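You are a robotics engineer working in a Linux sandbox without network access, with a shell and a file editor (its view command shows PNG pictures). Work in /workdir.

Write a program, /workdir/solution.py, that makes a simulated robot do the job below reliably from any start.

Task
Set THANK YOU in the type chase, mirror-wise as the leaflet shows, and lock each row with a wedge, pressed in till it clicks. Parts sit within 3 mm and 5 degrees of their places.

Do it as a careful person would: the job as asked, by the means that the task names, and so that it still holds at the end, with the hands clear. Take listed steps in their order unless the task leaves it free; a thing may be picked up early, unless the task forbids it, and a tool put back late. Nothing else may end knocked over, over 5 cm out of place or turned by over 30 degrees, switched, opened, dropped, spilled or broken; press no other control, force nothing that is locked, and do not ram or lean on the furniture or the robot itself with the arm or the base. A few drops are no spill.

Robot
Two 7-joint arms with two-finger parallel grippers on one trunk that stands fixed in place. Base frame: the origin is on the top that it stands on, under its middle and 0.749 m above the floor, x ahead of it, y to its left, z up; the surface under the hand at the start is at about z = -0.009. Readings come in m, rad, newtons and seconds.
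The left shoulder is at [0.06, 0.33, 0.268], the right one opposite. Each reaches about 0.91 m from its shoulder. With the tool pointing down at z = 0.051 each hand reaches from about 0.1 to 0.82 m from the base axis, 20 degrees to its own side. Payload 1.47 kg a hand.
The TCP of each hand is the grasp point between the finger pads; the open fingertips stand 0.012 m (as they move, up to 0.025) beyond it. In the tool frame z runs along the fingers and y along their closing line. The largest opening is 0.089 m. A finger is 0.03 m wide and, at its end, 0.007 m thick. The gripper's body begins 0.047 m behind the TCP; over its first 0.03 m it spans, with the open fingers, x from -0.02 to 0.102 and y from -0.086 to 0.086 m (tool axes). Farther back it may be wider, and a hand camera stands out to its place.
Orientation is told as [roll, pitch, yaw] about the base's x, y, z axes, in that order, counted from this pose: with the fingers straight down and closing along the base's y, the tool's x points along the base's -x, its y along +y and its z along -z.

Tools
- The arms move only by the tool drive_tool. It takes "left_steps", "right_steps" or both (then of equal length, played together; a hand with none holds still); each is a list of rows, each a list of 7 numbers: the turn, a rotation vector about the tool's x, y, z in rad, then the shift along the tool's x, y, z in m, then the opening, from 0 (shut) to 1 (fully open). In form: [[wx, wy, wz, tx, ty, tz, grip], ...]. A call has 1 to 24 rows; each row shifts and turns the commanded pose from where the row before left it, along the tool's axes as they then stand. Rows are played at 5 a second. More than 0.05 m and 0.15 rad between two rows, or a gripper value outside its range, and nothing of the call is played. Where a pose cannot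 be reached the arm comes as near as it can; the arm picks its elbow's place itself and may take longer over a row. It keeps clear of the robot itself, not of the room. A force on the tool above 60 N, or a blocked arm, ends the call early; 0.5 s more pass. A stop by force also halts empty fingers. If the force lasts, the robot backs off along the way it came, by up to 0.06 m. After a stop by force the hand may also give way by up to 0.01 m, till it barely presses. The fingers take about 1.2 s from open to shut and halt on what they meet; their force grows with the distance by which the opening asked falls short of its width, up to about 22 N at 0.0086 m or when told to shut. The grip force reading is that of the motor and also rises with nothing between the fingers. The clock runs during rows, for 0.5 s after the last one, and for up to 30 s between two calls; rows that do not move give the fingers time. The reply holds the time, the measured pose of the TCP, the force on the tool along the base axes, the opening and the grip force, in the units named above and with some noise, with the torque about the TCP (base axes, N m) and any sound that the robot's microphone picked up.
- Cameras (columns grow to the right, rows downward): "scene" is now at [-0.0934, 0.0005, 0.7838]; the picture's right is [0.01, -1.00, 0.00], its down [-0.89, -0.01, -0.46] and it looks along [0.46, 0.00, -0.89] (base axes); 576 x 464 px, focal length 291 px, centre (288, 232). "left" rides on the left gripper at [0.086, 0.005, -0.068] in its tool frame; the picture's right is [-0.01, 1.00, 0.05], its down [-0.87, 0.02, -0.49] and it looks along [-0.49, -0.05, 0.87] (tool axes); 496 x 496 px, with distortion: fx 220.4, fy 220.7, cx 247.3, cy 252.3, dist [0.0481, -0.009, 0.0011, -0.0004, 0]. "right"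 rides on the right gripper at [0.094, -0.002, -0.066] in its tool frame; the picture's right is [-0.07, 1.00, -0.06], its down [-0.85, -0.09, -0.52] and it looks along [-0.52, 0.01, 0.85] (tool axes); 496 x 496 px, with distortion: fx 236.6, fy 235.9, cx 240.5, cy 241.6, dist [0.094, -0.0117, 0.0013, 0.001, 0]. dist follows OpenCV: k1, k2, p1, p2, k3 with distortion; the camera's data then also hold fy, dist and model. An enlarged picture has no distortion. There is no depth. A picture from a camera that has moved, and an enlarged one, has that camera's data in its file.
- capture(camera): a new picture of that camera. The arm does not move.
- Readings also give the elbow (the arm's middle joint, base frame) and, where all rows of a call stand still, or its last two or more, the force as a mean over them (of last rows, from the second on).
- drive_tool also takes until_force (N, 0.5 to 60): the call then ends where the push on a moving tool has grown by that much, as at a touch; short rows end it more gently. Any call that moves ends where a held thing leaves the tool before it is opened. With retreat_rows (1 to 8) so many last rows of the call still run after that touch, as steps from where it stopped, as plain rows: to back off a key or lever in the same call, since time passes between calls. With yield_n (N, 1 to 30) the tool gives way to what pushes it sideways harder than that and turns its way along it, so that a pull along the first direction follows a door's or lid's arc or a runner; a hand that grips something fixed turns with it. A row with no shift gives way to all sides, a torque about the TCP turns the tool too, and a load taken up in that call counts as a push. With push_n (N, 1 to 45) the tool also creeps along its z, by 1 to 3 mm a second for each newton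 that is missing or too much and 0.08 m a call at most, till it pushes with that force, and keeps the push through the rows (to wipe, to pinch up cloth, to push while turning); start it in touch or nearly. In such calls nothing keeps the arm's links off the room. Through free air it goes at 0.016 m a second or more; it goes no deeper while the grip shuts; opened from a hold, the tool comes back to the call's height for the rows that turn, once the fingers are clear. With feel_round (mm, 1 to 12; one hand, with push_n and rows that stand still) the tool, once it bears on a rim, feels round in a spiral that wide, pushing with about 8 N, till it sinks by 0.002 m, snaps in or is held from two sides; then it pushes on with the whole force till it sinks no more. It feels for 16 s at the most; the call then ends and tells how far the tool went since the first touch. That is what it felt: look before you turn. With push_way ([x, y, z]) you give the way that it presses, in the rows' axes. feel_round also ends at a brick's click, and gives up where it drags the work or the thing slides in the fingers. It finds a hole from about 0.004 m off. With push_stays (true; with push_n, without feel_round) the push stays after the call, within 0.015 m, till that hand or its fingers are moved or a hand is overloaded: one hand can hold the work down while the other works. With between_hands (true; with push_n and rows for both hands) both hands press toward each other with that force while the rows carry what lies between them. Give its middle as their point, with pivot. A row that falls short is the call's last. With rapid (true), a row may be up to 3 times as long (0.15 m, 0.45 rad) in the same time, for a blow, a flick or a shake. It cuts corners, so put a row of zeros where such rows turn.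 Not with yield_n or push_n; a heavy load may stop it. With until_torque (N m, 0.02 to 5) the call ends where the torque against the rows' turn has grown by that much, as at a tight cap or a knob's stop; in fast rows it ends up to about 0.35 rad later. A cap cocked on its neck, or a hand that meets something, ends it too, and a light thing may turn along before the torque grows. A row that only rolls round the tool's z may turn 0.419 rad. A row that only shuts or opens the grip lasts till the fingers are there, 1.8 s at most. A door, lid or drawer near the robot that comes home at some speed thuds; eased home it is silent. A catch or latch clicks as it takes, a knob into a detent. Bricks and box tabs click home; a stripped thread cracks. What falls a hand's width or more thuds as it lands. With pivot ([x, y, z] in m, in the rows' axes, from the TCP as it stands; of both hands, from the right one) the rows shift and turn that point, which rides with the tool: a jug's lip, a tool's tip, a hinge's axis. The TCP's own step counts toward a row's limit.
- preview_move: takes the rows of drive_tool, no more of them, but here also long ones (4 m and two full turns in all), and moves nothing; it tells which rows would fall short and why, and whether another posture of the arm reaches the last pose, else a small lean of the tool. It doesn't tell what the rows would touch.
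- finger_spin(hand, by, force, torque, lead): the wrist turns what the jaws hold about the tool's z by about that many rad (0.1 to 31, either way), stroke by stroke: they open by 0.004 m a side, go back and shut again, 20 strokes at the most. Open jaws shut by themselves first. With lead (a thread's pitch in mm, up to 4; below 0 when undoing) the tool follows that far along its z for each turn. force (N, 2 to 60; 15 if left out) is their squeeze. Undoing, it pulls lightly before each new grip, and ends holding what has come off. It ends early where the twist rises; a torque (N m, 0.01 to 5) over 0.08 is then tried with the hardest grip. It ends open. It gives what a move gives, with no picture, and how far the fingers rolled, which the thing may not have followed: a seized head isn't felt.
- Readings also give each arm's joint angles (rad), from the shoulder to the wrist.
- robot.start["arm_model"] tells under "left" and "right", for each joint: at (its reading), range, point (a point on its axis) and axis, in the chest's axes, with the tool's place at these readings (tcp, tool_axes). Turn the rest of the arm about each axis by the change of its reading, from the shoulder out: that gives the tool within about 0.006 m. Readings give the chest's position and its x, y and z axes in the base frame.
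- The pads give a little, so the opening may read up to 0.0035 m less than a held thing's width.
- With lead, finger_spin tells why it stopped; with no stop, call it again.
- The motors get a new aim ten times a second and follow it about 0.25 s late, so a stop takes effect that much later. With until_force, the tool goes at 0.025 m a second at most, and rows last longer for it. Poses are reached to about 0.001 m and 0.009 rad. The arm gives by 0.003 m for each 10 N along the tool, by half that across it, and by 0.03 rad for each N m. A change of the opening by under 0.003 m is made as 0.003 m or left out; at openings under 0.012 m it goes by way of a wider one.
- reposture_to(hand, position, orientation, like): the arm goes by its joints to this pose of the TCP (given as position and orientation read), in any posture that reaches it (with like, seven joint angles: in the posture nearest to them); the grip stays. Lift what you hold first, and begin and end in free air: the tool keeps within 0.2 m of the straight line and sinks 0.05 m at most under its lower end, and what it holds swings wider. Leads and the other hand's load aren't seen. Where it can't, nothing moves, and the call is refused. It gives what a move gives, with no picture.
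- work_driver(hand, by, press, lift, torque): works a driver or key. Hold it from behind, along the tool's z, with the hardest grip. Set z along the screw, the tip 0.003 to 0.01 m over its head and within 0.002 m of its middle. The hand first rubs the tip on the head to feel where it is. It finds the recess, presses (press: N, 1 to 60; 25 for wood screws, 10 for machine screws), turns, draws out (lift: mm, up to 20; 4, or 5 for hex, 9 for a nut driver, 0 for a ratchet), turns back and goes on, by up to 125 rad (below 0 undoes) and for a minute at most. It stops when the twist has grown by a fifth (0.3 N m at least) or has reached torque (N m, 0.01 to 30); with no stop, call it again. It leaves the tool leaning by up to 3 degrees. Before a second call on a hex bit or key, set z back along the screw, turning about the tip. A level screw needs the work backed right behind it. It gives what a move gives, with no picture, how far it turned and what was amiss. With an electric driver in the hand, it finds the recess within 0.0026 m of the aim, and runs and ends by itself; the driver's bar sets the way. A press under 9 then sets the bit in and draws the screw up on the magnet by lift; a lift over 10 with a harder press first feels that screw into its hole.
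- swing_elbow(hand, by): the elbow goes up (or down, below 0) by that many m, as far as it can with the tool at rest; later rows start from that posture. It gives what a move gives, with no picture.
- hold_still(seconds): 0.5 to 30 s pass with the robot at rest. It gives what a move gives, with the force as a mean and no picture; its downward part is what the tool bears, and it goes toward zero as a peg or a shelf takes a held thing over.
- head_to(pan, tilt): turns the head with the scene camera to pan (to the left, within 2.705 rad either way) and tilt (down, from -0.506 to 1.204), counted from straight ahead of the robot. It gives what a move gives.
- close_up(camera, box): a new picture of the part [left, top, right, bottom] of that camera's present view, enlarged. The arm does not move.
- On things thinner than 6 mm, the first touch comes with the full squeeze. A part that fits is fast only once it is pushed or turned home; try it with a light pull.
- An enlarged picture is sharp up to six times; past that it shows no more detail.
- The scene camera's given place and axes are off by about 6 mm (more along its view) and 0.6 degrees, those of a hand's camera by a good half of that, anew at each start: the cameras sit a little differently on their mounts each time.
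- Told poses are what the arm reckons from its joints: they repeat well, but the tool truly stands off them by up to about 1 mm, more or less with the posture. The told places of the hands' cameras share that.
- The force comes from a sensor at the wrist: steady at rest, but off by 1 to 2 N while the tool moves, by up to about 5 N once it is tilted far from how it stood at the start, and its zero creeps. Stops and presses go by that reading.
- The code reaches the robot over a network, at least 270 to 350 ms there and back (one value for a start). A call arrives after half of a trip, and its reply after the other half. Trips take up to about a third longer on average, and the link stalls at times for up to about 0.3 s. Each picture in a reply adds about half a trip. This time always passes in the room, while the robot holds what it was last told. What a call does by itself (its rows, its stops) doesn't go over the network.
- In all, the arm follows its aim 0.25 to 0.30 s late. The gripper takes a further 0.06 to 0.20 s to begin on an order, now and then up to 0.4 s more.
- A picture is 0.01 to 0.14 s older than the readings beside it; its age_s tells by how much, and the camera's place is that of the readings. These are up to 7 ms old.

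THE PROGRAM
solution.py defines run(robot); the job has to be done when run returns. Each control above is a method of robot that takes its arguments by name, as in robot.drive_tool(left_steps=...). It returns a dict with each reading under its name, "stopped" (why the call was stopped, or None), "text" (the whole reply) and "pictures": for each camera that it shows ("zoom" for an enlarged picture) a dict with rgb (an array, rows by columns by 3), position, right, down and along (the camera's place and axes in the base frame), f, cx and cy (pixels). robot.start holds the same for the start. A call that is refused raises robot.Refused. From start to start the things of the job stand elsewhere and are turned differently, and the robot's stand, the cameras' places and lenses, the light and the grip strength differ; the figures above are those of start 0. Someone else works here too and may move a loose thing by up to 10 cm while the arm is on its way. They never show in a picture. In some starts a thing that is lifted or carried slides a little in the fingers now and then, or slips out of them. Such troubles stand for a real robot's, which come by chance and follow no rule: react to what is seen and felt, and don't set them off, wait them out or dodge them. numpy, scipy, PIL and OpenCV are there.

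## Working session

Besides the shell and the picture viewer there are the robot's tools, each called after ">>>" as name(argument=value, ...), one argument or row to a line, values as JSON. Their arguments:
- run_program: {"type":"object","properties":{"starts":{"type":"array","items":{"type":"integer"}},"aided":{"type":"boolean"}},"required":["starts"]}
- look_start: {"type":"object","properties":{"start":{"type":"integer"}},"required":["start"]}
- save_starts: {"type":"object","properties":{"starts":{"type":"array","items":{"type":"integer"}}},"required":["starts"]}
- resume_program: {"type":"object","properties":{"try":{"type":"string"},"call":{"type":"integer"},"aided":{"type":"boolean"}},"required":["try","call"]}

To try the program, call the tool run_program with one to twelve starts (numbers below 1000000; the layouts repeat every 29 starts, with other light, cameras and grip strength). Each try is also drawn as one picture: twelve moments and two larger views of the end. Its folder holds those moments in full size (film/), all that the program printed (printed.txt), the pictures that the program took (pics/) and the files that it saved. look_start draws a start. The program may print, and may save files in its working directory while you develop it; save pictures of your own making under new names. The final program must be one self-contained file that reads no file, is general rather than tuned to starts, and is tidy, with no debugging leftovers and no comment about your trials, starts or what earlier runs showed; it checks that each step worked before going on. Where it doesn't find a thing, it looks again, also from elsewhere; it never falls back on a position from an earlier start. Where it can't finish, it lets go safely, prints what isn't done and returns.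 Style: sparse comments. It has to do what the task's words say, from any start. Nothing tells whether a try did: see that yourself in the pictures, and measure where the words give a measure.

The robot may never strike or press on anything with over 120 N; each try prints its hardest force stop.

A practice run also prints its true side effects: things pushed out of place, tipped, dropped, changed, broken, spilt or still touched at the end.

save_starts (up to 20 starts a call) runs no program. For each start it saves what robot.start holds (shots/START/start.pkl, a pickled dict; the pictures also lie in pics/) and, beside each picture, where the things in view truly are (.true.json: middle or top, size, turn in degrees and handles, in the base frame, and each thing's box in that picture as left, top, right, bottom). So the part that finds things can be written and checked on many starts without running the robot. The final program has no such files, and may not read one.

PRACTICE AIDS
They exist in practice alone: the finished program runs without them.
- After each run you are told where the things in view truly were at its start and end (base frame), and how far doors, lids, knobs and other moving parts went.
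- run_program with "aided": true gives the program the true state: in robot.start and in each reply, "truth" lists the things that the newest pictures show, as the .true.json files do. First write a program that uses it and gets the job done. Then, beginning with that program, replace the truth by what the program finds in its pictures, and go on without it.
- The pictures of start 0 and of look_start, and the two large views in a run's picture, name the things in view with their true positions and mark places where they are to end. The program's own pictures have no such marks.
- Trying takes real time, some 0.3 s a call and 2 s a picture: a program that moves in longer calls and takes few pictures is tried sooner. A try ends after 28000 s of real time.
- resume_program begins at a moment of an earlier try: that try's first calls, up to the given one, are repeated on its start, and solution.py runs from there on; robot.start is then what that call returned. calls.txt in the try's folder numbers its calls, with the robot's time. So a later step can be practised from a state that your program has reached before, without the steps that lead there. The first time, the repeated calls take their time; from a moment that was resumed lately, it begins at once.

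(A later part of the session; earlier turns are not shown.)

>>> run_program(
  starts=[21,22,23,24,25,26,27,28,1001,2002,3003,4004],
)

```text
start 21: the program ran to its end; ended at 846 s after 427 calls; force stops 0; side effects: none; picture: runs/027_start21/film.png
truly, at the start (base frame, m): type chase middle [0.324, -0.053, 0.0], turned -105.0 degrees; letter t block middle [0.363, -0.299, 0.012], turned -153.0 degrees; letter h block middle [0.323, 0.095, 0.008], turned -72.0 degrees; letter a block middle [0.209, -0.214, 0.012], turned -97.0 degrees; letter n block middle [0.476, 0.219, 0.009], turned -50.0 degrees; letter k block middle [0.378, -0.211, 0.012], turned 17.0 degrees; letter y block middle [0.259, 0.189, 0.012], turned 25.0 degrees; letter o block middle [0.311, 0.269, 0.012], turned 23.0 degrees; letter u block middle [0.263, -0.275, 0.012], turned 133.0 degrees; locking wedge middle [0.403, 0.249, 0.007], turned 24.0 degrees; locking wedge middle [0.22, -0.168, 0.002], turned 85.0 degrees; type leaflet middle [0.566, -0.087, 0.124], turned -103.0 degrees; left type board middle [0.353, 0.191, -0.004], turned -103.0 degrees; right type board middle [0.269, -0.273, -0.004], turned -98.0 degrees; yellow star t-shirt middle [0.495, 0.403, 0.027], its own corners (two of the hem, then the upper outer ends) [[0.483, 0.324, -0.003], [0.49, 0.396, -0.003], [0.601, 0.431, -0.004], [0.408, 0.364, -0.004]], the middle of its top edge [0.534, 0.48, 0.0], 21% lying open; shirt basket middle [0.503, 0.398, 0.031], turned -12.0 degrees
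truly, at the end (base frame, m): type chase middle [0.382, -0.063, 0.0], turned -104.0 degrees; letter t block middle [0.392, -0.136, 0.009], turned -104.0 degrees; letter h block middle [0.399, -0.109, 0.009], turned -104.0 degrees; letter a block middle [0.407, -0.08, 0.009], turned -104.0 degrees; letter n block middle [0.414, -0.051, 0.009], turned -104.0 degrees; letter k block middle [0.422, -0.021, 0.009], turned -104.0 degrees; letter y block middle [0.346, -0.087, 0.009], turned -104.0 degrees; letter o block middle [0.354, -0.058, 0.009], turned 76.0 degrees; letter u block middle [0.36, -0.034, 0.009], turned -104.0 degrees; locking wedge middle [0.428, 0.002, 0.008], turned 76.0 degrees; locking wedge middle [0.365, -0.014, 0.008], turned -104.0 degrees; right type board middle [0.269, -0.273, -0.004], turned -98.0 degrees; yellow star t-shirt middle [0.495, 0.403, 0.027], its own corners (two of the hem, then the upper outer ends) [[0.483, 0.324, -0.003], [0.49, 0.396, -0.003], [0.601, 0.431, -0.004], [0.408, 0.364, -0.004]], the middle of its top edge [0.534, 0.48, 0.0], 21% lying open; shirt basket middle [0.503, 0.398, 0.031], turned -12.0 degrees; left type board middle [0.353, 0.191, -0.004], turned -103.0 degrees; type leaflet middle [0.566, -0.087, 0.124], turned -103.0 degrees
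THANK YOU is set and both rows are locked.

start 22: the program ran to its end; ended at 747 s after 394 calls; force stops 0; side effects: none; picture: runs/027_start22/film.png
truly, at the start (base frame, m): type chase middle [0.265, -0.038, 0.006], turned -90.0 degrees; letter t block middle [0.285, 0.158, 0.018], turned 20.0 degrees; letter h block middle [0.243, 0.235, 0.018], turned -129.0 degrees; letter a block middle [0.427, -0.177, 0.018], turned -106.0 degrees; letter n block middle [0.335, 0.278, 0.018], turned -19.0 degrees; letter k block middle [0.444, -0.297, 0.018], turned -7.0 degrees; letter y block middle [0.227, -0.207, 0.018], turned -28.0 degrees; letter o block middle [0.387, -0.207, 0.018], turned 105.0 degrees; letter u block middle [0.157, 0.149, 0.018], turned 178.0 degrees; locking wedge middle [0.152, 0.211, 0.013], turned -166.0 degrees; locking wedge middle [0.327, -0.292, 0.013], turned -2.0 degrees; right type board middle [0.341, -0.251, 0.002], turned -73.0 degrees; left type board middle [0.247, 0.213, 0.002], turned -81.0 degrees; type leaflet middle [0.573, -0.016, 0.131], turned -78.0 degrees; yellow star t-shirt middle [0.294, 0.473, 0.034], its own corners (two of the hem, then the upper outer ends) [[0.314, 0.397, 0.003], [0.292, 0.466, 0.003], [0.381, 0.541, 0.003], [0.23, 0.404, 0.003]], the middle of its top edge [0.3, 0.56, 0.007], 20% lying open; shirt basket middle [0.304, 0.472, 0.039], turned 11.0 degrees
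truly, at the end (base frame, m): type chase middle [0.311, -0.002, 0.006], turned -90.0 degrees; letter t block middle [0.34, -0.07, 0.016], turned -90.0 degrees; letter h block middle [0.34, -0.043, 0.016], turned -90.0 degrees; letter a block middle [0.339, -0.012, 0.016], turned -90.0 degrees; letter n block middle [0.339, 0.019, 0.016], turned 90.0 degrees; letter k block middle [0.34, 0.05, 0.016], turned -90.0 degrees; letter y block middle [0.282, -0.034, 0.016], turned -90.0 degrees; letter o block middle [0.282, -0.004, 0.016], turned 90.0 degrees; letter u block middle [0.282, 0.021, 0.016], turned -90.0 degrees; locking wedge middle [0.34, 0.074, 0.014], turned 90.0 degrees; locking wedge middle [0.283, 0.041, 0.014], turned -90.0 degrees; yellow star t-shirt middle [0.294, 0.473, 0.034], its own corners (two of the hem, then the upper outer ends) [[0.314, 0.397, 0.003], [0.292, 0.466, 0.003], [0.381, 0.541, 0.003], [0.23, 0.404, 0.003]], the middle of its top edge [0.3, 0.56, 0.007], 20% lying open; shirt basket middle [0.304, 0.472, 0.039], turned 11.0 degrees; right type board middle [0.341, -0.251, 0.002], turned -73.0 degrees; left type board middle [0.247, 0.213, 0.002], turned -81.0 degrees
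THANK YOU is set and both rows are locked.

start 23: the program ran to its end; ended at 810 s after 449 calls; force stops 0; side effects: none; picture: runs/027_start23/film.png
truly, at the start (base frame, m): type chase middle [0.32, 0.027, 0.006], turned 91.0 degrees; letter t block middle [0.468, -0.117, 0.014], turned -82.0 degrees; letter h block middle [0.302, -0.17, 0.018], turned -77.0 degrees; letter a block middle [0.341, -0.296, 0.018], turned -129.0 degrees; letter n block middle [0.481, 0.318, 0.018], turned 66.0 degrees; letter k block middle [0.465, -0.196, 0.018], turned 94.0 degrees; letter y block middle [0.461, 0.246, 0.018], turned -1.0 degrees; letter o block middle [0.31, 0.282, 0.018], turned -138.0 degrees; letter u block middle [0.41, 0.204, 0.018], turned 67.0 degrees; locking wedge middle [0.406, 0.357, 0.01], turned 121.0 degrees; locking wedge middle [0.4, -0.312, 0.011], turned -97.0 degrees; type leaflet middle [0.642, -0.006, 0.13], turned -93.0 degrees; left type board middle [0.385, 0.261, 0.002], turned -92.0 degrees; right type board middle [0.367, -0.212, 0.002], turned -97.0 degrees; yellow star t-shirt middle [0.49, 0.501, 0.033], its own corners (two of the hem, then the upper outer ends) [[0.491, 0.421, 0.003], [0.486, 0.494, 0.003], [0.59, 0.546, 0.003], [0.411, 0.449, 0.003]], the middle of its top edge [0.516, 0.584, 0.007], 21% lying open; shirt basket middle [0.499, 0.497, 0.038], turned -2.0 degrees
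truly, at the end (base frame, m): type chase middle [0.32, 0.027, 0.006], turned 91.0 degrees; letter t block middle [0.289, 0.099, 0.017], turned 91.0 degrees; letter h block middle [0.29, 0.07, 0.017], turned -89.0 degrees; letter a block middle [0.29, 0.038, 0.017], turned 91.0 degrees; letter n block middle [0.289, 0.005, 0.017], turned 91.0 degrees; letter k block middle [0.29, -0.027, 0.017], turned 91.0 degrees; letter y block middle [0.35, 0.062, 0.017], turned 91.0 degrees; letter o block middle [0.35, 0.03, 0.017], turned 91.0 degrees; letter u block middle [0.35, 0.003, 0.017], turned 91.0 degrees; locking wedge middle [0.406, 0.357, 0.01], turned 121.0 degrees; locking wedge middle [0.29, -0.053, 0.015], turned 91.0 degrees; left type board middle [0.385, 0.261, 0.002], turned -92.0 degrees; yellow star t-shirt middle [0.49, 0.501, 0.033], its own corners (two of the hem, then the upper outer ends) [[0.491, 0.421, 0.003], [0.486, 0.494, 0.003], [0.59, 0.546, 0.003], [0.411, 0.449, 0.003]], the middle of its top edge [0.516, 0.584, 0.007], 21% lying open; right type board middle [0.367, -0.212, 0.002], turned -97.0 degrees; shirt basket middle [0.499, 0.497, 0.038], turned -2.0 degrees
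Giving up: no way was found to bring the wedge to its place.
Not done: the wedge of YOU.

start 24: the program ran to its end; ended at 877 s after 463 calls; force stops 0; side effects: none; picture: runs/027_start24/film.png
truly, at the start (base frame, m): type chase middle [0.366, 0.036, -0.001], turned -80.0 degrees; letter t block middle [0.315, -0.114, 0.01], turned -108.0 degrees; letter h block middle [0.357, 0.216, 0.01], turned 49.0 degrees; letter a block middle [0.351, 0.318, 0.01], turned 173.0 degrees; letter n block middle [0.373, -0.255, 0.01], turned 106.0 degrees; letter k block middle [0.218, 0.36, 0.01], turned -129.0 degrees; letter y block middle [0.378, -0.181, 0.01], turned -34.0 degrees; letter o block middle [0.429, -0.242, 0.01], turned -7.0 degrees; letter u block middle [0.231, 0.276, 0.01], turned -133.0 degrees; locking wedge middle [0.267, 0.371, 0.006], turned 155.0 degrees; locking wedge middle [0.268, -0.128, 0.006], turned -86.0 degrees; type leaflet middle [0.566, 0.065, 0.123], turned -80.0 degrees; right type board middle [0.338, -0.194, -0.006], turned -82.0 degrees; left type board middle [0.271, 0.286, -0.006], turned -82.0 degrees; yellow star t-shirt middle [0.348, 0.534, 0.026], its own corners (two of the hem, then the upper outer ends) [[0.362, 0.456, -0.004], [0.345, 0.527, -0.004], [0.441, 0.594, -0.004], [0.278, 0.471, -0.004]], the middle of its top edge [0.362, 0.62, 0.0], 20% lying open; shirt basket middle [0.358, 0.532, 0.035], turned 6.0 degrees
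truly, at the end (base frame, m): type chase middle [0.366, 0.036, -0.001], turned -80.0 degrees; letter t block middle [0.407, -0.027, 0.008], turned -80.0 degrees; letter h block middle [0.401, 0.0, 0.008], turned 100.0 degrees; letter a block middle [0.396, 0.03, 0.008], turned -80.0 degrees; letter n block middle [0.39, 0.06, 0.008], turned 100.0 degrees; letter k block middle [0.385, 0.09, 0.008], turned -80.0 degrees; letter y block middle [0.344, -0.001, 0.008], turned -80.0 degrees; letter o block middle [0.338, 0.028, 0.008], turned -80.0 degrees; letter u block middle [0.334, 0.053, 0.008], turned -80.0 degrees; locking wedge middle [0.33, 0.073, 0.007], turned -80.0 degrees; locking wedge middle [0.381, 0.115, 0.007], turned -80.0 degrees; yellow star t-shirt middle [0.348, 0.534, 0.026], its own corners (two of the hem, then the upper outer ends) [[0.362, 0.456, -0.004], [0.345, 0.527, -0.004], [0.441, 0.594, -0.004], [0.278, 0.471, -0.004]], the middle of its top edge [0.362, 0.62, 0.0], 20% lying open; left type board middle [0.271, 0.286, -0.006], turned -82.0 degrees; shirt basket middle [0.358, 0.532, 0.035], turned 6.0 degrees; right type board middle [0.338, -0.194, -0.006], turned -82.0 degrees; type leaflet middle [0.566, 0.065, 0.123], turned -80.0 degrees
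THANK YOU is set and both rows are locked.

start 25: the program ran to its end; ended at 756 s after 401 calls; force stops 0; side effects: none; picture: runs/027_start25/film.png
truly, at the start (base frame, m): type chase middle [0.38, -0.053, 0.006], turned 3.0 degrees; letter t block middle [0.233, 0.208, 0.018], turned 8.0 degrees; letter h block middle [0.412, -0.257, 0.018], turned 34.0 degrees; letter a block middle [0.37, 0.106, 0.018], turned -173.0 degrees; letter n block middle [0.202, 0.088, 0.018], turned 149.0 degrees; letter k block middle [0.313, -0.242, 0.018], turned -135.0 degrees; letter y block middle [0.373, -0.31, 0.018], turned 179.0 degrees; letter o block middle [0.479, -0.235, 0.018], turned -133.0 degrees; letter u block middle [0.329, 0.174, 0.018], turned 155.0 degrees; locking wedge middle [0.186, 0.178, 0.013], turned -59.0 degrees; locking wedge middle [0.304, -0.301, 0.013], turned 88.0 degrees; right type board middle [0.405, -0.293, 0.001], turned -77.0 degrees; type leaflet middle [0.605, 0.036, 0.13], turned -80.0 degrees; left type board middle [0.288, 0.165, 0.001], turned -88.0 degrees
truly, at the end (base frame, m): type chase middle [0.296, -0.037, 0.006], turned 3.0 degrees; letter t block middle [0.366, -0.005, 0.016], turned 3.0 degrees; letter h block middle [0.338, -0.006, 0.016], turned 3.0 degrees; letter a block middle [0.306, -0.008, 0.016], turned 3.0 degrees; letter n block middle [0.274, -0.009, 0.016], turned -177.0 degrees; letter k block middle [0.242, -0.011, 0.016], turned 3.0 degrees; letter y block middle [0.331, -0.065, 0.016], turned 3.0 degrees; letter o block middle [0.301, -0.067, 0.016], turned -177.0 degrees; letter u block middle [0.275, -0.068, 0.016], turned 3.0 degrees; locking wedge middle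 [0.217, -0.012, 0.014], turned 3.0 degrees; locking wedge middle [0.253, -0.069, 0.014], turned -177.0 degrees; yellow star t-shirt middle [0.344, 0.425, 0.033], its own corners (two of the hem, then the upper outer ends) [[0.365, 0.349, 0.002], [0.342, 0.418, 0.002], [0.43, 0.494, 0.002], [0.28, 0.356, 0.002]], the middle of its top edge [0.349, 0.512, 0.006], 20% lying open; shirt basket middle [0.354, 0.424, 0.039], turned 12.0 degrees; right type board middle [0.405, -0.293, 0.001], turned -77.0 degrees; left type board middle [0.288, 0.165, 0.001], turned -88.0 degrees; mailer leaflet middle [0.218, 0.772, 0.15], turned -78.0 degrees
THANK YOU is set and both rows are locked.

start 26: the program ran to its end; ended at 690 s after 370 calls; force stops 0; side effects: none; picture: runs/027_start26/film.png
truly, at the start (base frame, m): type chase middle [0.349, -0.035, 0.007], turned -171.0 degrees; letter t block middle [0.465, -0.266, 0.018], turned -129.0 degrees; letter h block middle [0.232, 0.247, 0.018], turned -113.0 degrees; letter a block middle [0.307, -0.289, 0.018], turned 80.0 degrees; letter n block middle [0.387, 0.251, 0.018], turned -121.0 degrees; letter k block middle [0.362, -0.367, 0.018], turned -169.0 degrees; letter y block middle [0.431, 0.141, 0.015], turned 56.0 degrees; letter o block middle [0.239, 0.089, 0.018], turned -93.0 degrees; letter u block middle [0.431, -0.203, 0.018], turned -86.0 degrees; locking wedge middle [0.293, 0.212, 0.014], turned 31.0 degrees; locking wedge middle [0.256, -0.23, 0.014], turned 169.0 degrees; type leaflet middle [0.599, -0.028, 0.132], turned -85.0 degrees; right type board middle [0.364, -0.277, 0.004], turned -84.0 degrees; left type board middle [0.303, 0.176, 0.004], turned -80.0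 degrees; yellow star t-shirt middle [0.394, 0.432, 0.036], its own corners (two of the hem, then the upper outer ends) [[0.404, 0.353, 0.005], [0.391, 0.425, 0.005], [0.488, 0.489, 0.005], [0.321, 0.372, 0.005]], the middle of its top edge [0.41, 0.518, 0.009], 20% lying open; shirt basket middle [0.403, 0.43, 0.044], turned 4.0 degrees
truly, at the end (base frame, m): type chase middle [0.349, -0.035, 0.007], turned -171.0 degrees; letter t block middle [0.29, -0.072, 0.017], turned -171.0 degrees; letter h block middle [0.315, -0.068, 0.017], turned -171.0 degrees; letter a block middle [0.344, -0.063, 0.017], turned -171.0 degrees; letter n block middle [0.373, -0.059, 0.017], turned 9.0 degrees; letter k block middle [0.401, -0.054, 0.017], turned -171.0 degrees; letter y block middle [0.315, -0.014, 0.017], turned -171.0 degrees; letter o block middle [0.342, -0.01, 0.017], turned -171.0 degrees; letter u block middle [0.366, -0.006, 0.017], turned -171.0 degrees; locking wedge middle [0.384, -0.003, 0.015], turned -171.0 degrees; locking wedge middle [0.423, -0.051, 0.015], turned -171.0 degrees; yellow star t-shirt middle [0.394, 0.432, 0.036], its own corners (two of the hem, then the upper outer ends) [[0.404, 0.353, 0.005], [0.391, 0.425, 0.005], [0.488, 0.489, 0.005], [0.321, 0.372, 0.005]], the middle of its top edge [0.41, 0.518, 0.009], 20% lying open; shirt basket middle [0.403, 0.43, 0.044], turned 4.0 degrees; right type board middle [0.364, -0.277, 0.004], turned -84.0 degrees; left type board middle [0.303, 0.176, 0.004], turned -80.0 degrees; mailer leaflet middle [0.315, 0.792, 0.152], turned -86.0 degrees
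THANK YOU is set and both rows are locked.

start 27: the program ran to its end; ended at 813 s after 414 calls; force stops 0; side effects: none; picture: runs/027_start27/film.png
truly, at the start (base frame, m): type chase middle [0.267, -0.027, 0.002], turned -102.0 degrees; letter t block middle [0.228, 0.145, 0.014], turned -20.0 degrees; letter h block middle [0.394, 0.272, 0.014], turned -25.0 degrees; letter a block middle [0.181, -0.22, 0.014], turned -6.0 degrees; letter n block middle [0.358, 0.21, 0.014], turned 118.0 degrees; letter k block middle [0.173, -0.287, 0.014], turned 163.0 degrees; letter y block middle [0.423, 0.128, 0.014], turned 2.0 degrees; letter o block middle [0.377, -0.318, 0.014], turned -151.0 degrees; letter u block middle [0.349, -0.239, 0.014], turned 12.0 degrees; locking wedge middle [0.371, 0.13, 0.009], turned -3.0 degrees; locking wedge middle [0.267, -0.227, 0.009], turned 12.0 degrees; left type board middle [0.326, 0.199, -0.002], turned -96.0 degrees; type leaflet middle [0.569, -0.032, 0.126], turned -91.0 degrees; right type board middle [0.285, -0.272, -0.002], turned -94.0 degrees; yellow star t-shirt middle [0.448, 0.436, 0.029], its own corners (two of the hem, then the upper outer ends) [[0.445, 0.356, -0.001], [0.444, 0.429, -0.001], [0.55, 0.475, -0.002], [0.366, 0.388, -0.002]], the middle of its top edge [0.479, 0.517, 0.002], 20% lying open; shirt basket middle [0.457, 0.432, 0.036], turned -5.0 degrees
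truly, at the end (base frame, m): type chase middle [0.267, -0.027, 0.002], turned -102.0 degrees; letter t block middle [0.281, -0.104, 0.012], turned -102.0 degrees; letter h block middle [0.287, -0.076, 0.012], turned -102.0 degrees; letter a block middle [0.294, -0.045, 0.012], turned -102.0 degrees; letter n block middle [0.301, -0.013, 0.012], turned 78.0 degrees; letter k block middle [0.308, 0.019, 0.012], turned -102.0 degrees; letter y block middle [0.23, -0.054, 0.012], turned -102.0 degrees; letter o block middle [0.237, -0.024, 0.012], turned -102.0 degrees; letter u block middle [0.243, 0.002, 0.012], turned -102.0 degrees; locking wedge middle [0.313, 0.044, 0.011], turned 78.0 degrees; locking wedge middle [0.248, 0.023, 0.011], turned 78.0 degrees; yellow star t-shirt middle [0.448, 0.436, 0.029], its own corners (two of the hem, then the upper outer ends) [[0.445, 0.356, -0.001], [0.444, 0.429, -0.001], [0.55, 0.475, -0.002], [0.366, 0.388, -0.002]], the middle of its top edge [0.479, 0.517, 0.002], 20% lying open; shirt basket middle [0.457, 0.432, 0.036], turned -5.0 degrees; right type board middle [0.285, -0.272, -0.002], turned -94.0 degrees; left type board middle [0.326, 0.199, -0.002], turned -96.0 degrees
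THANK YOU is set and both rows are locked.

start 28: the program ran to its end; ended at 744 s after 395 calls; force stops 0; side effects: none; picture: runs/027_start28/film.png
truly, at the start (base frame, m): type chase middle [0.204, -0.01, 0.005], turned -166.0 degrees; letter t block middle [0.299, -0.21, 0.017], turned 7.0 degrees; letter h block middle [0.247, 0.276, 0.017], turned 66.0 degrees; letter a block middle [0.33, -0.295, 0.017], turned -23.0 degrees; letter n block middle [0.303, 0.274, 0.017], turned -40.0 degrees; letter k block middle [0.392, -0.239, 0.017], turned -161.0 degrees; letter y block middle [0.29, 0.164, 0.017], turned -121.0 degrees; letter o block middle [0.494, -0.293, 0.017], turned -1.0 degrees; letter u block middle [0.172, 0.251, 0.017], turned 106.0 degrees; locking wedge middle [0.2, 0.18, 0.013], turned 120.0 degrees; locking wedge middle [0.264, -0.23, 0.013], turned -170.0 degrees; type leaflet middle [0.544, 0.054, 0.13], turned -75.0 degrees; yellow star t-shirt middle [0.259, 0.474, 0.033], its own corners (two of the hem, then the upper outer ends) [[0.284, 0.398, 0.003], [0.257, 0.466, 0.003], [0.341, 0.546, 0.003], [0.199, 0.401, 0.003]], the middle of its top edge [0.26, 0.561, 0.006], 20% lying open; shirt basket middle [0.269, 0.473, 0.042], turned 15.0 degrees; right type board middle [0.385, -0.254, 0.001], turned -67.0 degrees; left type board middle [0.227, 0.201, 0.001], turned -77.0 degrees
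truly, at the end (base frame, m): type chase middle [0.204, -0.01, 0.005], turned -166.0 degrees; letter t block middle [0.145, -0.054, 0.015], turned -166.0 degrees; letter h block middle [0.171, -0.047, 0.015], turned 14.0 degrees; letter a block middle [0.2, -0.04, 0.015], turned -166.0 degrees; letter n block middle [0.23, -0.032, 0.015], turned 14.0 degrees; letter k block middle [0.259, -0.025, 0.015], turned -166.0 degrees; letter y block middle [0.166, 0.01, 0.015], turned -166.0 degrees; letter o block middle [0.194, 0.016, 0.015], turned 14.0 degrees; letter u block middle [0.219, 0.023, 0.015], turned -166.0 degrees; locking wedge middle [0.237, 0.028, 0.014], turned 14.0 degrees; locking wedge middle [0.282, -0.019, 0.014], turned -166.0 degrees; yellow star t-shirt middle [0.259, 0.474, 0.033], its own corners (two of the hem, then the upper outer ends) [[0.284, 0.398, 0.003], [0.257, 0.466, 0.003], [0.341, 0.546, 0.003], [0.199, 0.401, 0.003]], the middle of its top edge [0.26, 0.561, 0.006], 20% lying open; shirt basket middle [0.269, 0.473, 0.042], turned 15.0 degrees; right type board middle [0.385, -0.254, 0.001], turned -67.0 degrees; left type board middle [0.227, 0.201, 0.001], turned -77.0 degrees; type leaflet middle [0.544, 0.054, 0.13], turned -75.0 degrees
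THANK YOU is set and both rows are locked.

start 1001: the program ran to its end; ended at 825 s after 431 calls; force stops 0; side effects: none; picture: runs/027_start1001/film.png
truly, at the start (base frame, m): type chase middle [0.333, -0.032, 0.0], turned -12.0 degrees; letter t block middle [0.278, -0.174, 0.008], turned -158.0 degrees; letter h block middle [0.221, 0.289, 0.011], turned -151.0 degrees; letter a block middle [0.405, -0.362, 0.007], turned -96.0 degrees; letter n block middle [0.392, -0.205, 0.011], turned 4.0 degrees; letter k block middle [0.241, -0.22, 0.011], turned -6.0 degrees; letter y block middle [0.37, 0.279, 0.011], turned 40.0 degrees; letter o block middle [0.35, 0.174, 0.011], turned 158.0 degrees; letter u block middle [0.271, 0.219, 0.011], turned 35.0 degrees; locking wedge middle [0.159, 0.166, -0.001], turned 7.0 degrees; locking wedge middle [0.39, -0.326, 0.007], turned 8.0 degrees; left type board middle [0.273, 0.215, -0.004], turned -84.0 degrees; type leaflet middle [0.569, 0.001, 0.125], turned -86.0 degrees; yellow star t-shirt middle [0.345, 0.451, 0.028], its own corners (two of the hem, then the upper outer ends) [[0.357, 0.372, -0.002], [0.342, 0.443, -0.002], [0.438, 0.51, -0.003], [0.274, 0.388, -0.003]], the middle of its top edge [0.359, 0.536, 0.001], 21% lying open; shirt basket middle [0.354, 0.449, 0.033], turned 6.0 degrees; right type board middle [0.321, -0.268, -0.004], turned -84.0 degrees
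truly, at the end (base frame, m): type chase middle [0.333, -0.032, 0.0], turned -12.0 degrees; letter t block middle [0.4, -0.02, 0.009], turned -12.0 degrees; letter h block middle [0.376, -0.015, 0.009], turned 168.0 degrees; letter a block middle [0.348, -0.009, 0.009], turned -12.0 degrees; letter n block middle [0.32, -0.004, 0.009], turned -12.0 degrees; letter k block middle [0.292, 0.002, 0.009], turned -12.0 degrees; letter y block middle [0.357, -0.064, 0.009], turned -12.0 degrees; letter o block middle [0.331, -0.058, 0.009], turned 168.0 degrees; letter u block middle [0.308, -0.054, 0.009], turned -12.0 degrees; locking wedge middle [0.271, 0.007, 0.008], turned 169.0 degrees; locking wedge middle [0.29, -0.05, 0.008], turned 168.0 degrees; yellow star t-shirt middle [0.345, 0.451, 0.028], its own corners (two of the hem, then the upper outer ends) [[0.357, 0.372, -0.002], [0.342, 0.443, -0.002], [0.438, 0.51, -0.003], [0.274, 0.388, -0.003]], the middle of its top edge [0.359, 0.536, 0.001], 21% lying open; shirt basket middle [0.354, 0.449, 0.033], turned 6.0 degrees; right type board middle [0.321, -0.268, -0.004], turned -84.0 degrees; left type board middle [0.273, 0.215, -0.004], turned -84.0 degrees
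THANK YOU is set and both rows are locked.

start 2002: the program ran to its end; ended at 829 s after 425 calls; force stops 0; side effects: none; picture: runs/027_start2002/film.png
truly, at the start (base frame, m): type chase middle [0.255, 0.046, 0.0], turned 133.0 degrees; letter t block middle [0.21, -0.084, 0.009], turned -122.0 degrees; letter h block middle [0.236, 0.28, 0.012], turned -29.0 degrees; letter a block middle [0.219, -0.259, 0.012], turned -141.0 degrees; letter n block middle [0.181, 0.273, 0.012], turned -1.0 degrees; letter k block middle [0.32, -0.105, 0.009], turned -29.0 degrees; letter y block middle [0.393, 0.254, 0.012], turned -146.0 degrees; letter o block middle [0.1, -0.208, 0.012], turned 158.0 degrees; letter u block middle [0.296, 0.355, 0.012], turned -103.0 degrees; locking wedge middle [0.257, 0.192, -0.001], turned -102.0 degrees; locking wedge middle [0.162, -0.277, -0.001], turned 76.0 degrees; type leaflet middle [0.516, 0.039, 0.125], turned -99.0 degrees; yellow star t-shirt middle [0.444, 0.502, 0.028], its own corners (two of the hem, then the upper outer ends) [[0.434, 0.424, -0.002], [0.439, 0.496, -0.002], [0.55, 0.532, -0.003], [0.358, 0.463, -0.003]], the middle of its top edge [0.482, 0.58, 0.001], 20% lying open; shirt basket middle [0.453, 0.498, 0.037], turned -11.0 degrees; left type board middle [0.294, 0.287, -0.004], turned -104.0 degrees; right type board middle [0.212, -0.185, -0.004], turned -101.0 degrees
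truly, at the end (base frame, m): type chase middle [0.255, 0.046, 0.0], turned 133.0 degrees; letter t block middle [0.185, 0.077, 0.011], turned 134.0 degrees; letter h block middle [0.204, 0.057, 0.011], turned -46.0 degrees; letter a block middle [0.226, 0.034, 0.011], turned 134.0 degrees; letter n block middle [0.248, 0.011, 0.011], turned -46.0 degrees; letter k block middle [0.269, -0.012, 0.011], turned 133.0 degrees; letter y block middle [0.253, 0.091, 0.011], turned 133.0 degrees; letter o block middle [0.274, 0.068, 0.011], turned -46.0 degrees; letter u block middle [0.293, 0.048, 0.011], turned 133.0 degrees; locking wedge middle [0.287, -0.031, 0.009], turned 133.0 degrees; locking wedge middle [0.307, 0.034, 0.009], turned -47.0 degrees; left type board middle [0.294, 0.288, -0.004], turned -104.0 degrees; yellow star t-shirt middle [0.444, 0.502, 0.028], its own corners (two of the hem, then the upper outer ends) [[0.434, 0.424, -0.002], [0.439, 0.496, -0.002], [0.55, 0.532, -0.003], [0.358, 0.463, -0.003]], the middle of its top edge [0.482, 0.58, 0.001], 20% lying open; shirt basket middle [0.453, 0.498, 0.037], turned -11.0 degrees; right type board middle [0.212, -0.185, -0.004], turned -101.0 degrees; type leaflet middle [0.516, 0.039, 0.125], turned -99.0 degrees
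THANK YOU is set and both rows are locked.

start 3003: the program ran to its end; ended at 689 s after 377 calls; force stops 0; side effects: none; picture: runs/027_start3003/film.png
truly, at the start (base frame, m): type chase middle [0.328, -0.118, -0.001], turned 13.0 degrees; letter t block middle [0.275, 0.221, 0.01], turned -139.0 degrees; letter h block middle [0.403, 0.128, 0.01], turned -100.0 degrees; letter a block middle [0.426, -0.364, 0.01], turned -142.0 degrees; letter n block middle [0.429, 0.072, 0.01], turned 131.0 degrees; letter k block middle [0.271, 0.094, 0.01], turned -169.0 degrees; letter y block middle [0.313, -0.336, 0.01], turned 102.0 degrees; letter o block middle [0.409, -0.254, 0.01], turned -153.0 degrees; letter u block middle [0.445, -0.294, 0.01], turned -133.0 degrees; locking wedge middle [0.326, 0.224, 0.006], turned 106.0 degrees; locking wedge middle [0.244, -0.248, 0.003], turned -127.0 degrees; type leaflet middle [0.618, -0.019, 0.123], turned -82.0 degrees; right type board middle [0.372, -0.307, -0.006], turned -83.0 degrees; left type board middle [0.343, 0.158, -0.006], turned -85.0 degrees
truly, at the end (base frame, m): type chase middle [0.328, -0.118, -0.001], turned 13.0 degrees; letter t block middle [0.389, -0.075, 0.009], turned 13.0 degrees; letter h block middle [0.362, -0.081, 0.009], turned -167.0 degrees; letter a block middle [0.332, -0.088, 0.009], turned 13.0 degrees; letter n block middle [0.302, -0.094, 0.009], turned -167.0 degrees; letter k block middle [0.272, -0.101, 0.009], turned 12.0 degrees; letter y block middle [0.366, -0.139, 0.009], turned 13.0 degrees; letter o block middle [0.337, -0.145, 0.009], turned -167.0 degrees; letter u block middle [0.312, -0.151, 0.009], turned 13.0 degrees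; locking wedge middle [0.292, -0.156, 0.007], turned 13.0 degrees; locking wedge middle [0.247, -0.107, 0.007], turned 13.0 degrees; yellow star t-shirt middle [0.419, 0.411, 0.026], its own corners (two of the hem, then the upper outer ends) [[0.43, 0.332, -0.004], [0.416, 0.403, -0.004], [0.513, 0.467, -0.005], [0.346, 0.35, -0.005]], the middle of its top edge [0.435, 0.496, -0.001], 20% lying open; shirt basket middle [0.428, 0.408, 0.032], turned 4.0 degrees; right type board middle [0.372, -0.307, -0.006], turned -83.0 degrees; left type board middle [0.343, 0.158, -0.006], turned -85.0 degrees; mailer leaflet middle [0.34, 0.77, 0.143], turned -86.0 degrees
THANK YOU is set and both rows are locked.

start 4004: the program ran to its end; ended at 679 s after 350 calls; force stops 0; side effects: none; picture: runs/027_start4004/film.png
truly, at the start (base frame, m): type chase middle [0.263, -0.031, 0.0], turned -11.0 degrees; letter t block middle [0.186, -0.166, 0.008], turned 25.0 degrees; letter h block middle [0.398, 0.28, 0.012], turned 127.0 degrees; letter a block middle [0.257, -0.249, 0.012], turned -140.0 degrees; letter n block middle [0.275, -0.186, 0.012], turned 65.0 degrees; letter k block middle [0.293, 0.284, 0.012], turned -101.0 degrees; letter y block middle [0.427, 0.166, 0.012], turned -6.0 degrees; letter o block middle [0.37, 0.224, 0.012], turned 20.0 degrees; letter u block middle [0.375, -0.316, 0.012], turned 30.0 degrees; locking wedge middle [0.233, 0.266, 0.007], turned 161.0 degrees; locking wedge middle [0.336, -0.187, 0.007], turned 87.0 degrees; type leaflet middle [0.55, -0.03, 0.124], turned -95.0 degrees; left type board middle [0.335, 0.226, -0.004], turned -97.0 degrees; right type board middle [0.302, -0.25, -0.004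], turned -99.0 degrees; yellow star t-shirt middle [0.438, 0.459, 0.027], its own corners (two of the hem, then the upper outer ends) [[0.437, 0.38, -0.003], [0.433, 0.453, -0.003], [0.539, 0.502, -0.003], [0.357, 0.41, -0.003]], the middle of its top edge [0.466, 0.542, 0.001], 20% lying open; shirt basket middle [0.447, 0.456, 0.035], turned -4.0 degrees
truly, at the end (base frame, m): type chase middle [0.263, -0.031, 0.0], turned -11.0 degrees; letter t block middle [0.338, -0.015, 0.01], turned -11.0 degrees; letter h block middle [0.311, -0.01, 0.01], turned -11.0 degrees; letter a block middle [0.28, -0.004, 0.01], turned -11.0 degrees; letter n block middle [0.248, 0.002, 0.01], turned -11.0 degrees; letter k block middle [0.218, 0.008, 0.01], turned -11.0 degrees; letter y block middle [0.291, -0.066, 0.01], turned -11.0 degrees; letter o block middle [0.261, -0.06, 0.01], turned -11.0 degrees; letter u block middle [0.236, -0.055, 0.01], turned -11.0 degrees; locking wedge middle [0.214, -0.051, 0.009], turned -11.0 degrees; locking wedge middle [0.193, 0.013, 0.009], turned 169.0 degrees; yellow star t-shirt middle [0.438, 0.459, 0.027], its own corners (two of the hem, then the upper outer ends) [[0.437, 0.38, -0.003], [0.433, 0.453, -0.003], [0.539, 0.502, -0.003], [0.357, 0.41, -0.003]], the middle of its top edge [0.466, 0.542, 0.001], 20% lying open; shirt basket middle [0.447, 0.456, 0.035], turned -4.0 degrees; right type board middle [0.302, -0.25, -0.004], turned -99.0 degrees; left type board middle [0.335, 0.226, -0.004], turned -97.0 degrees
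THANK YOU is set and both rows are locked.
```

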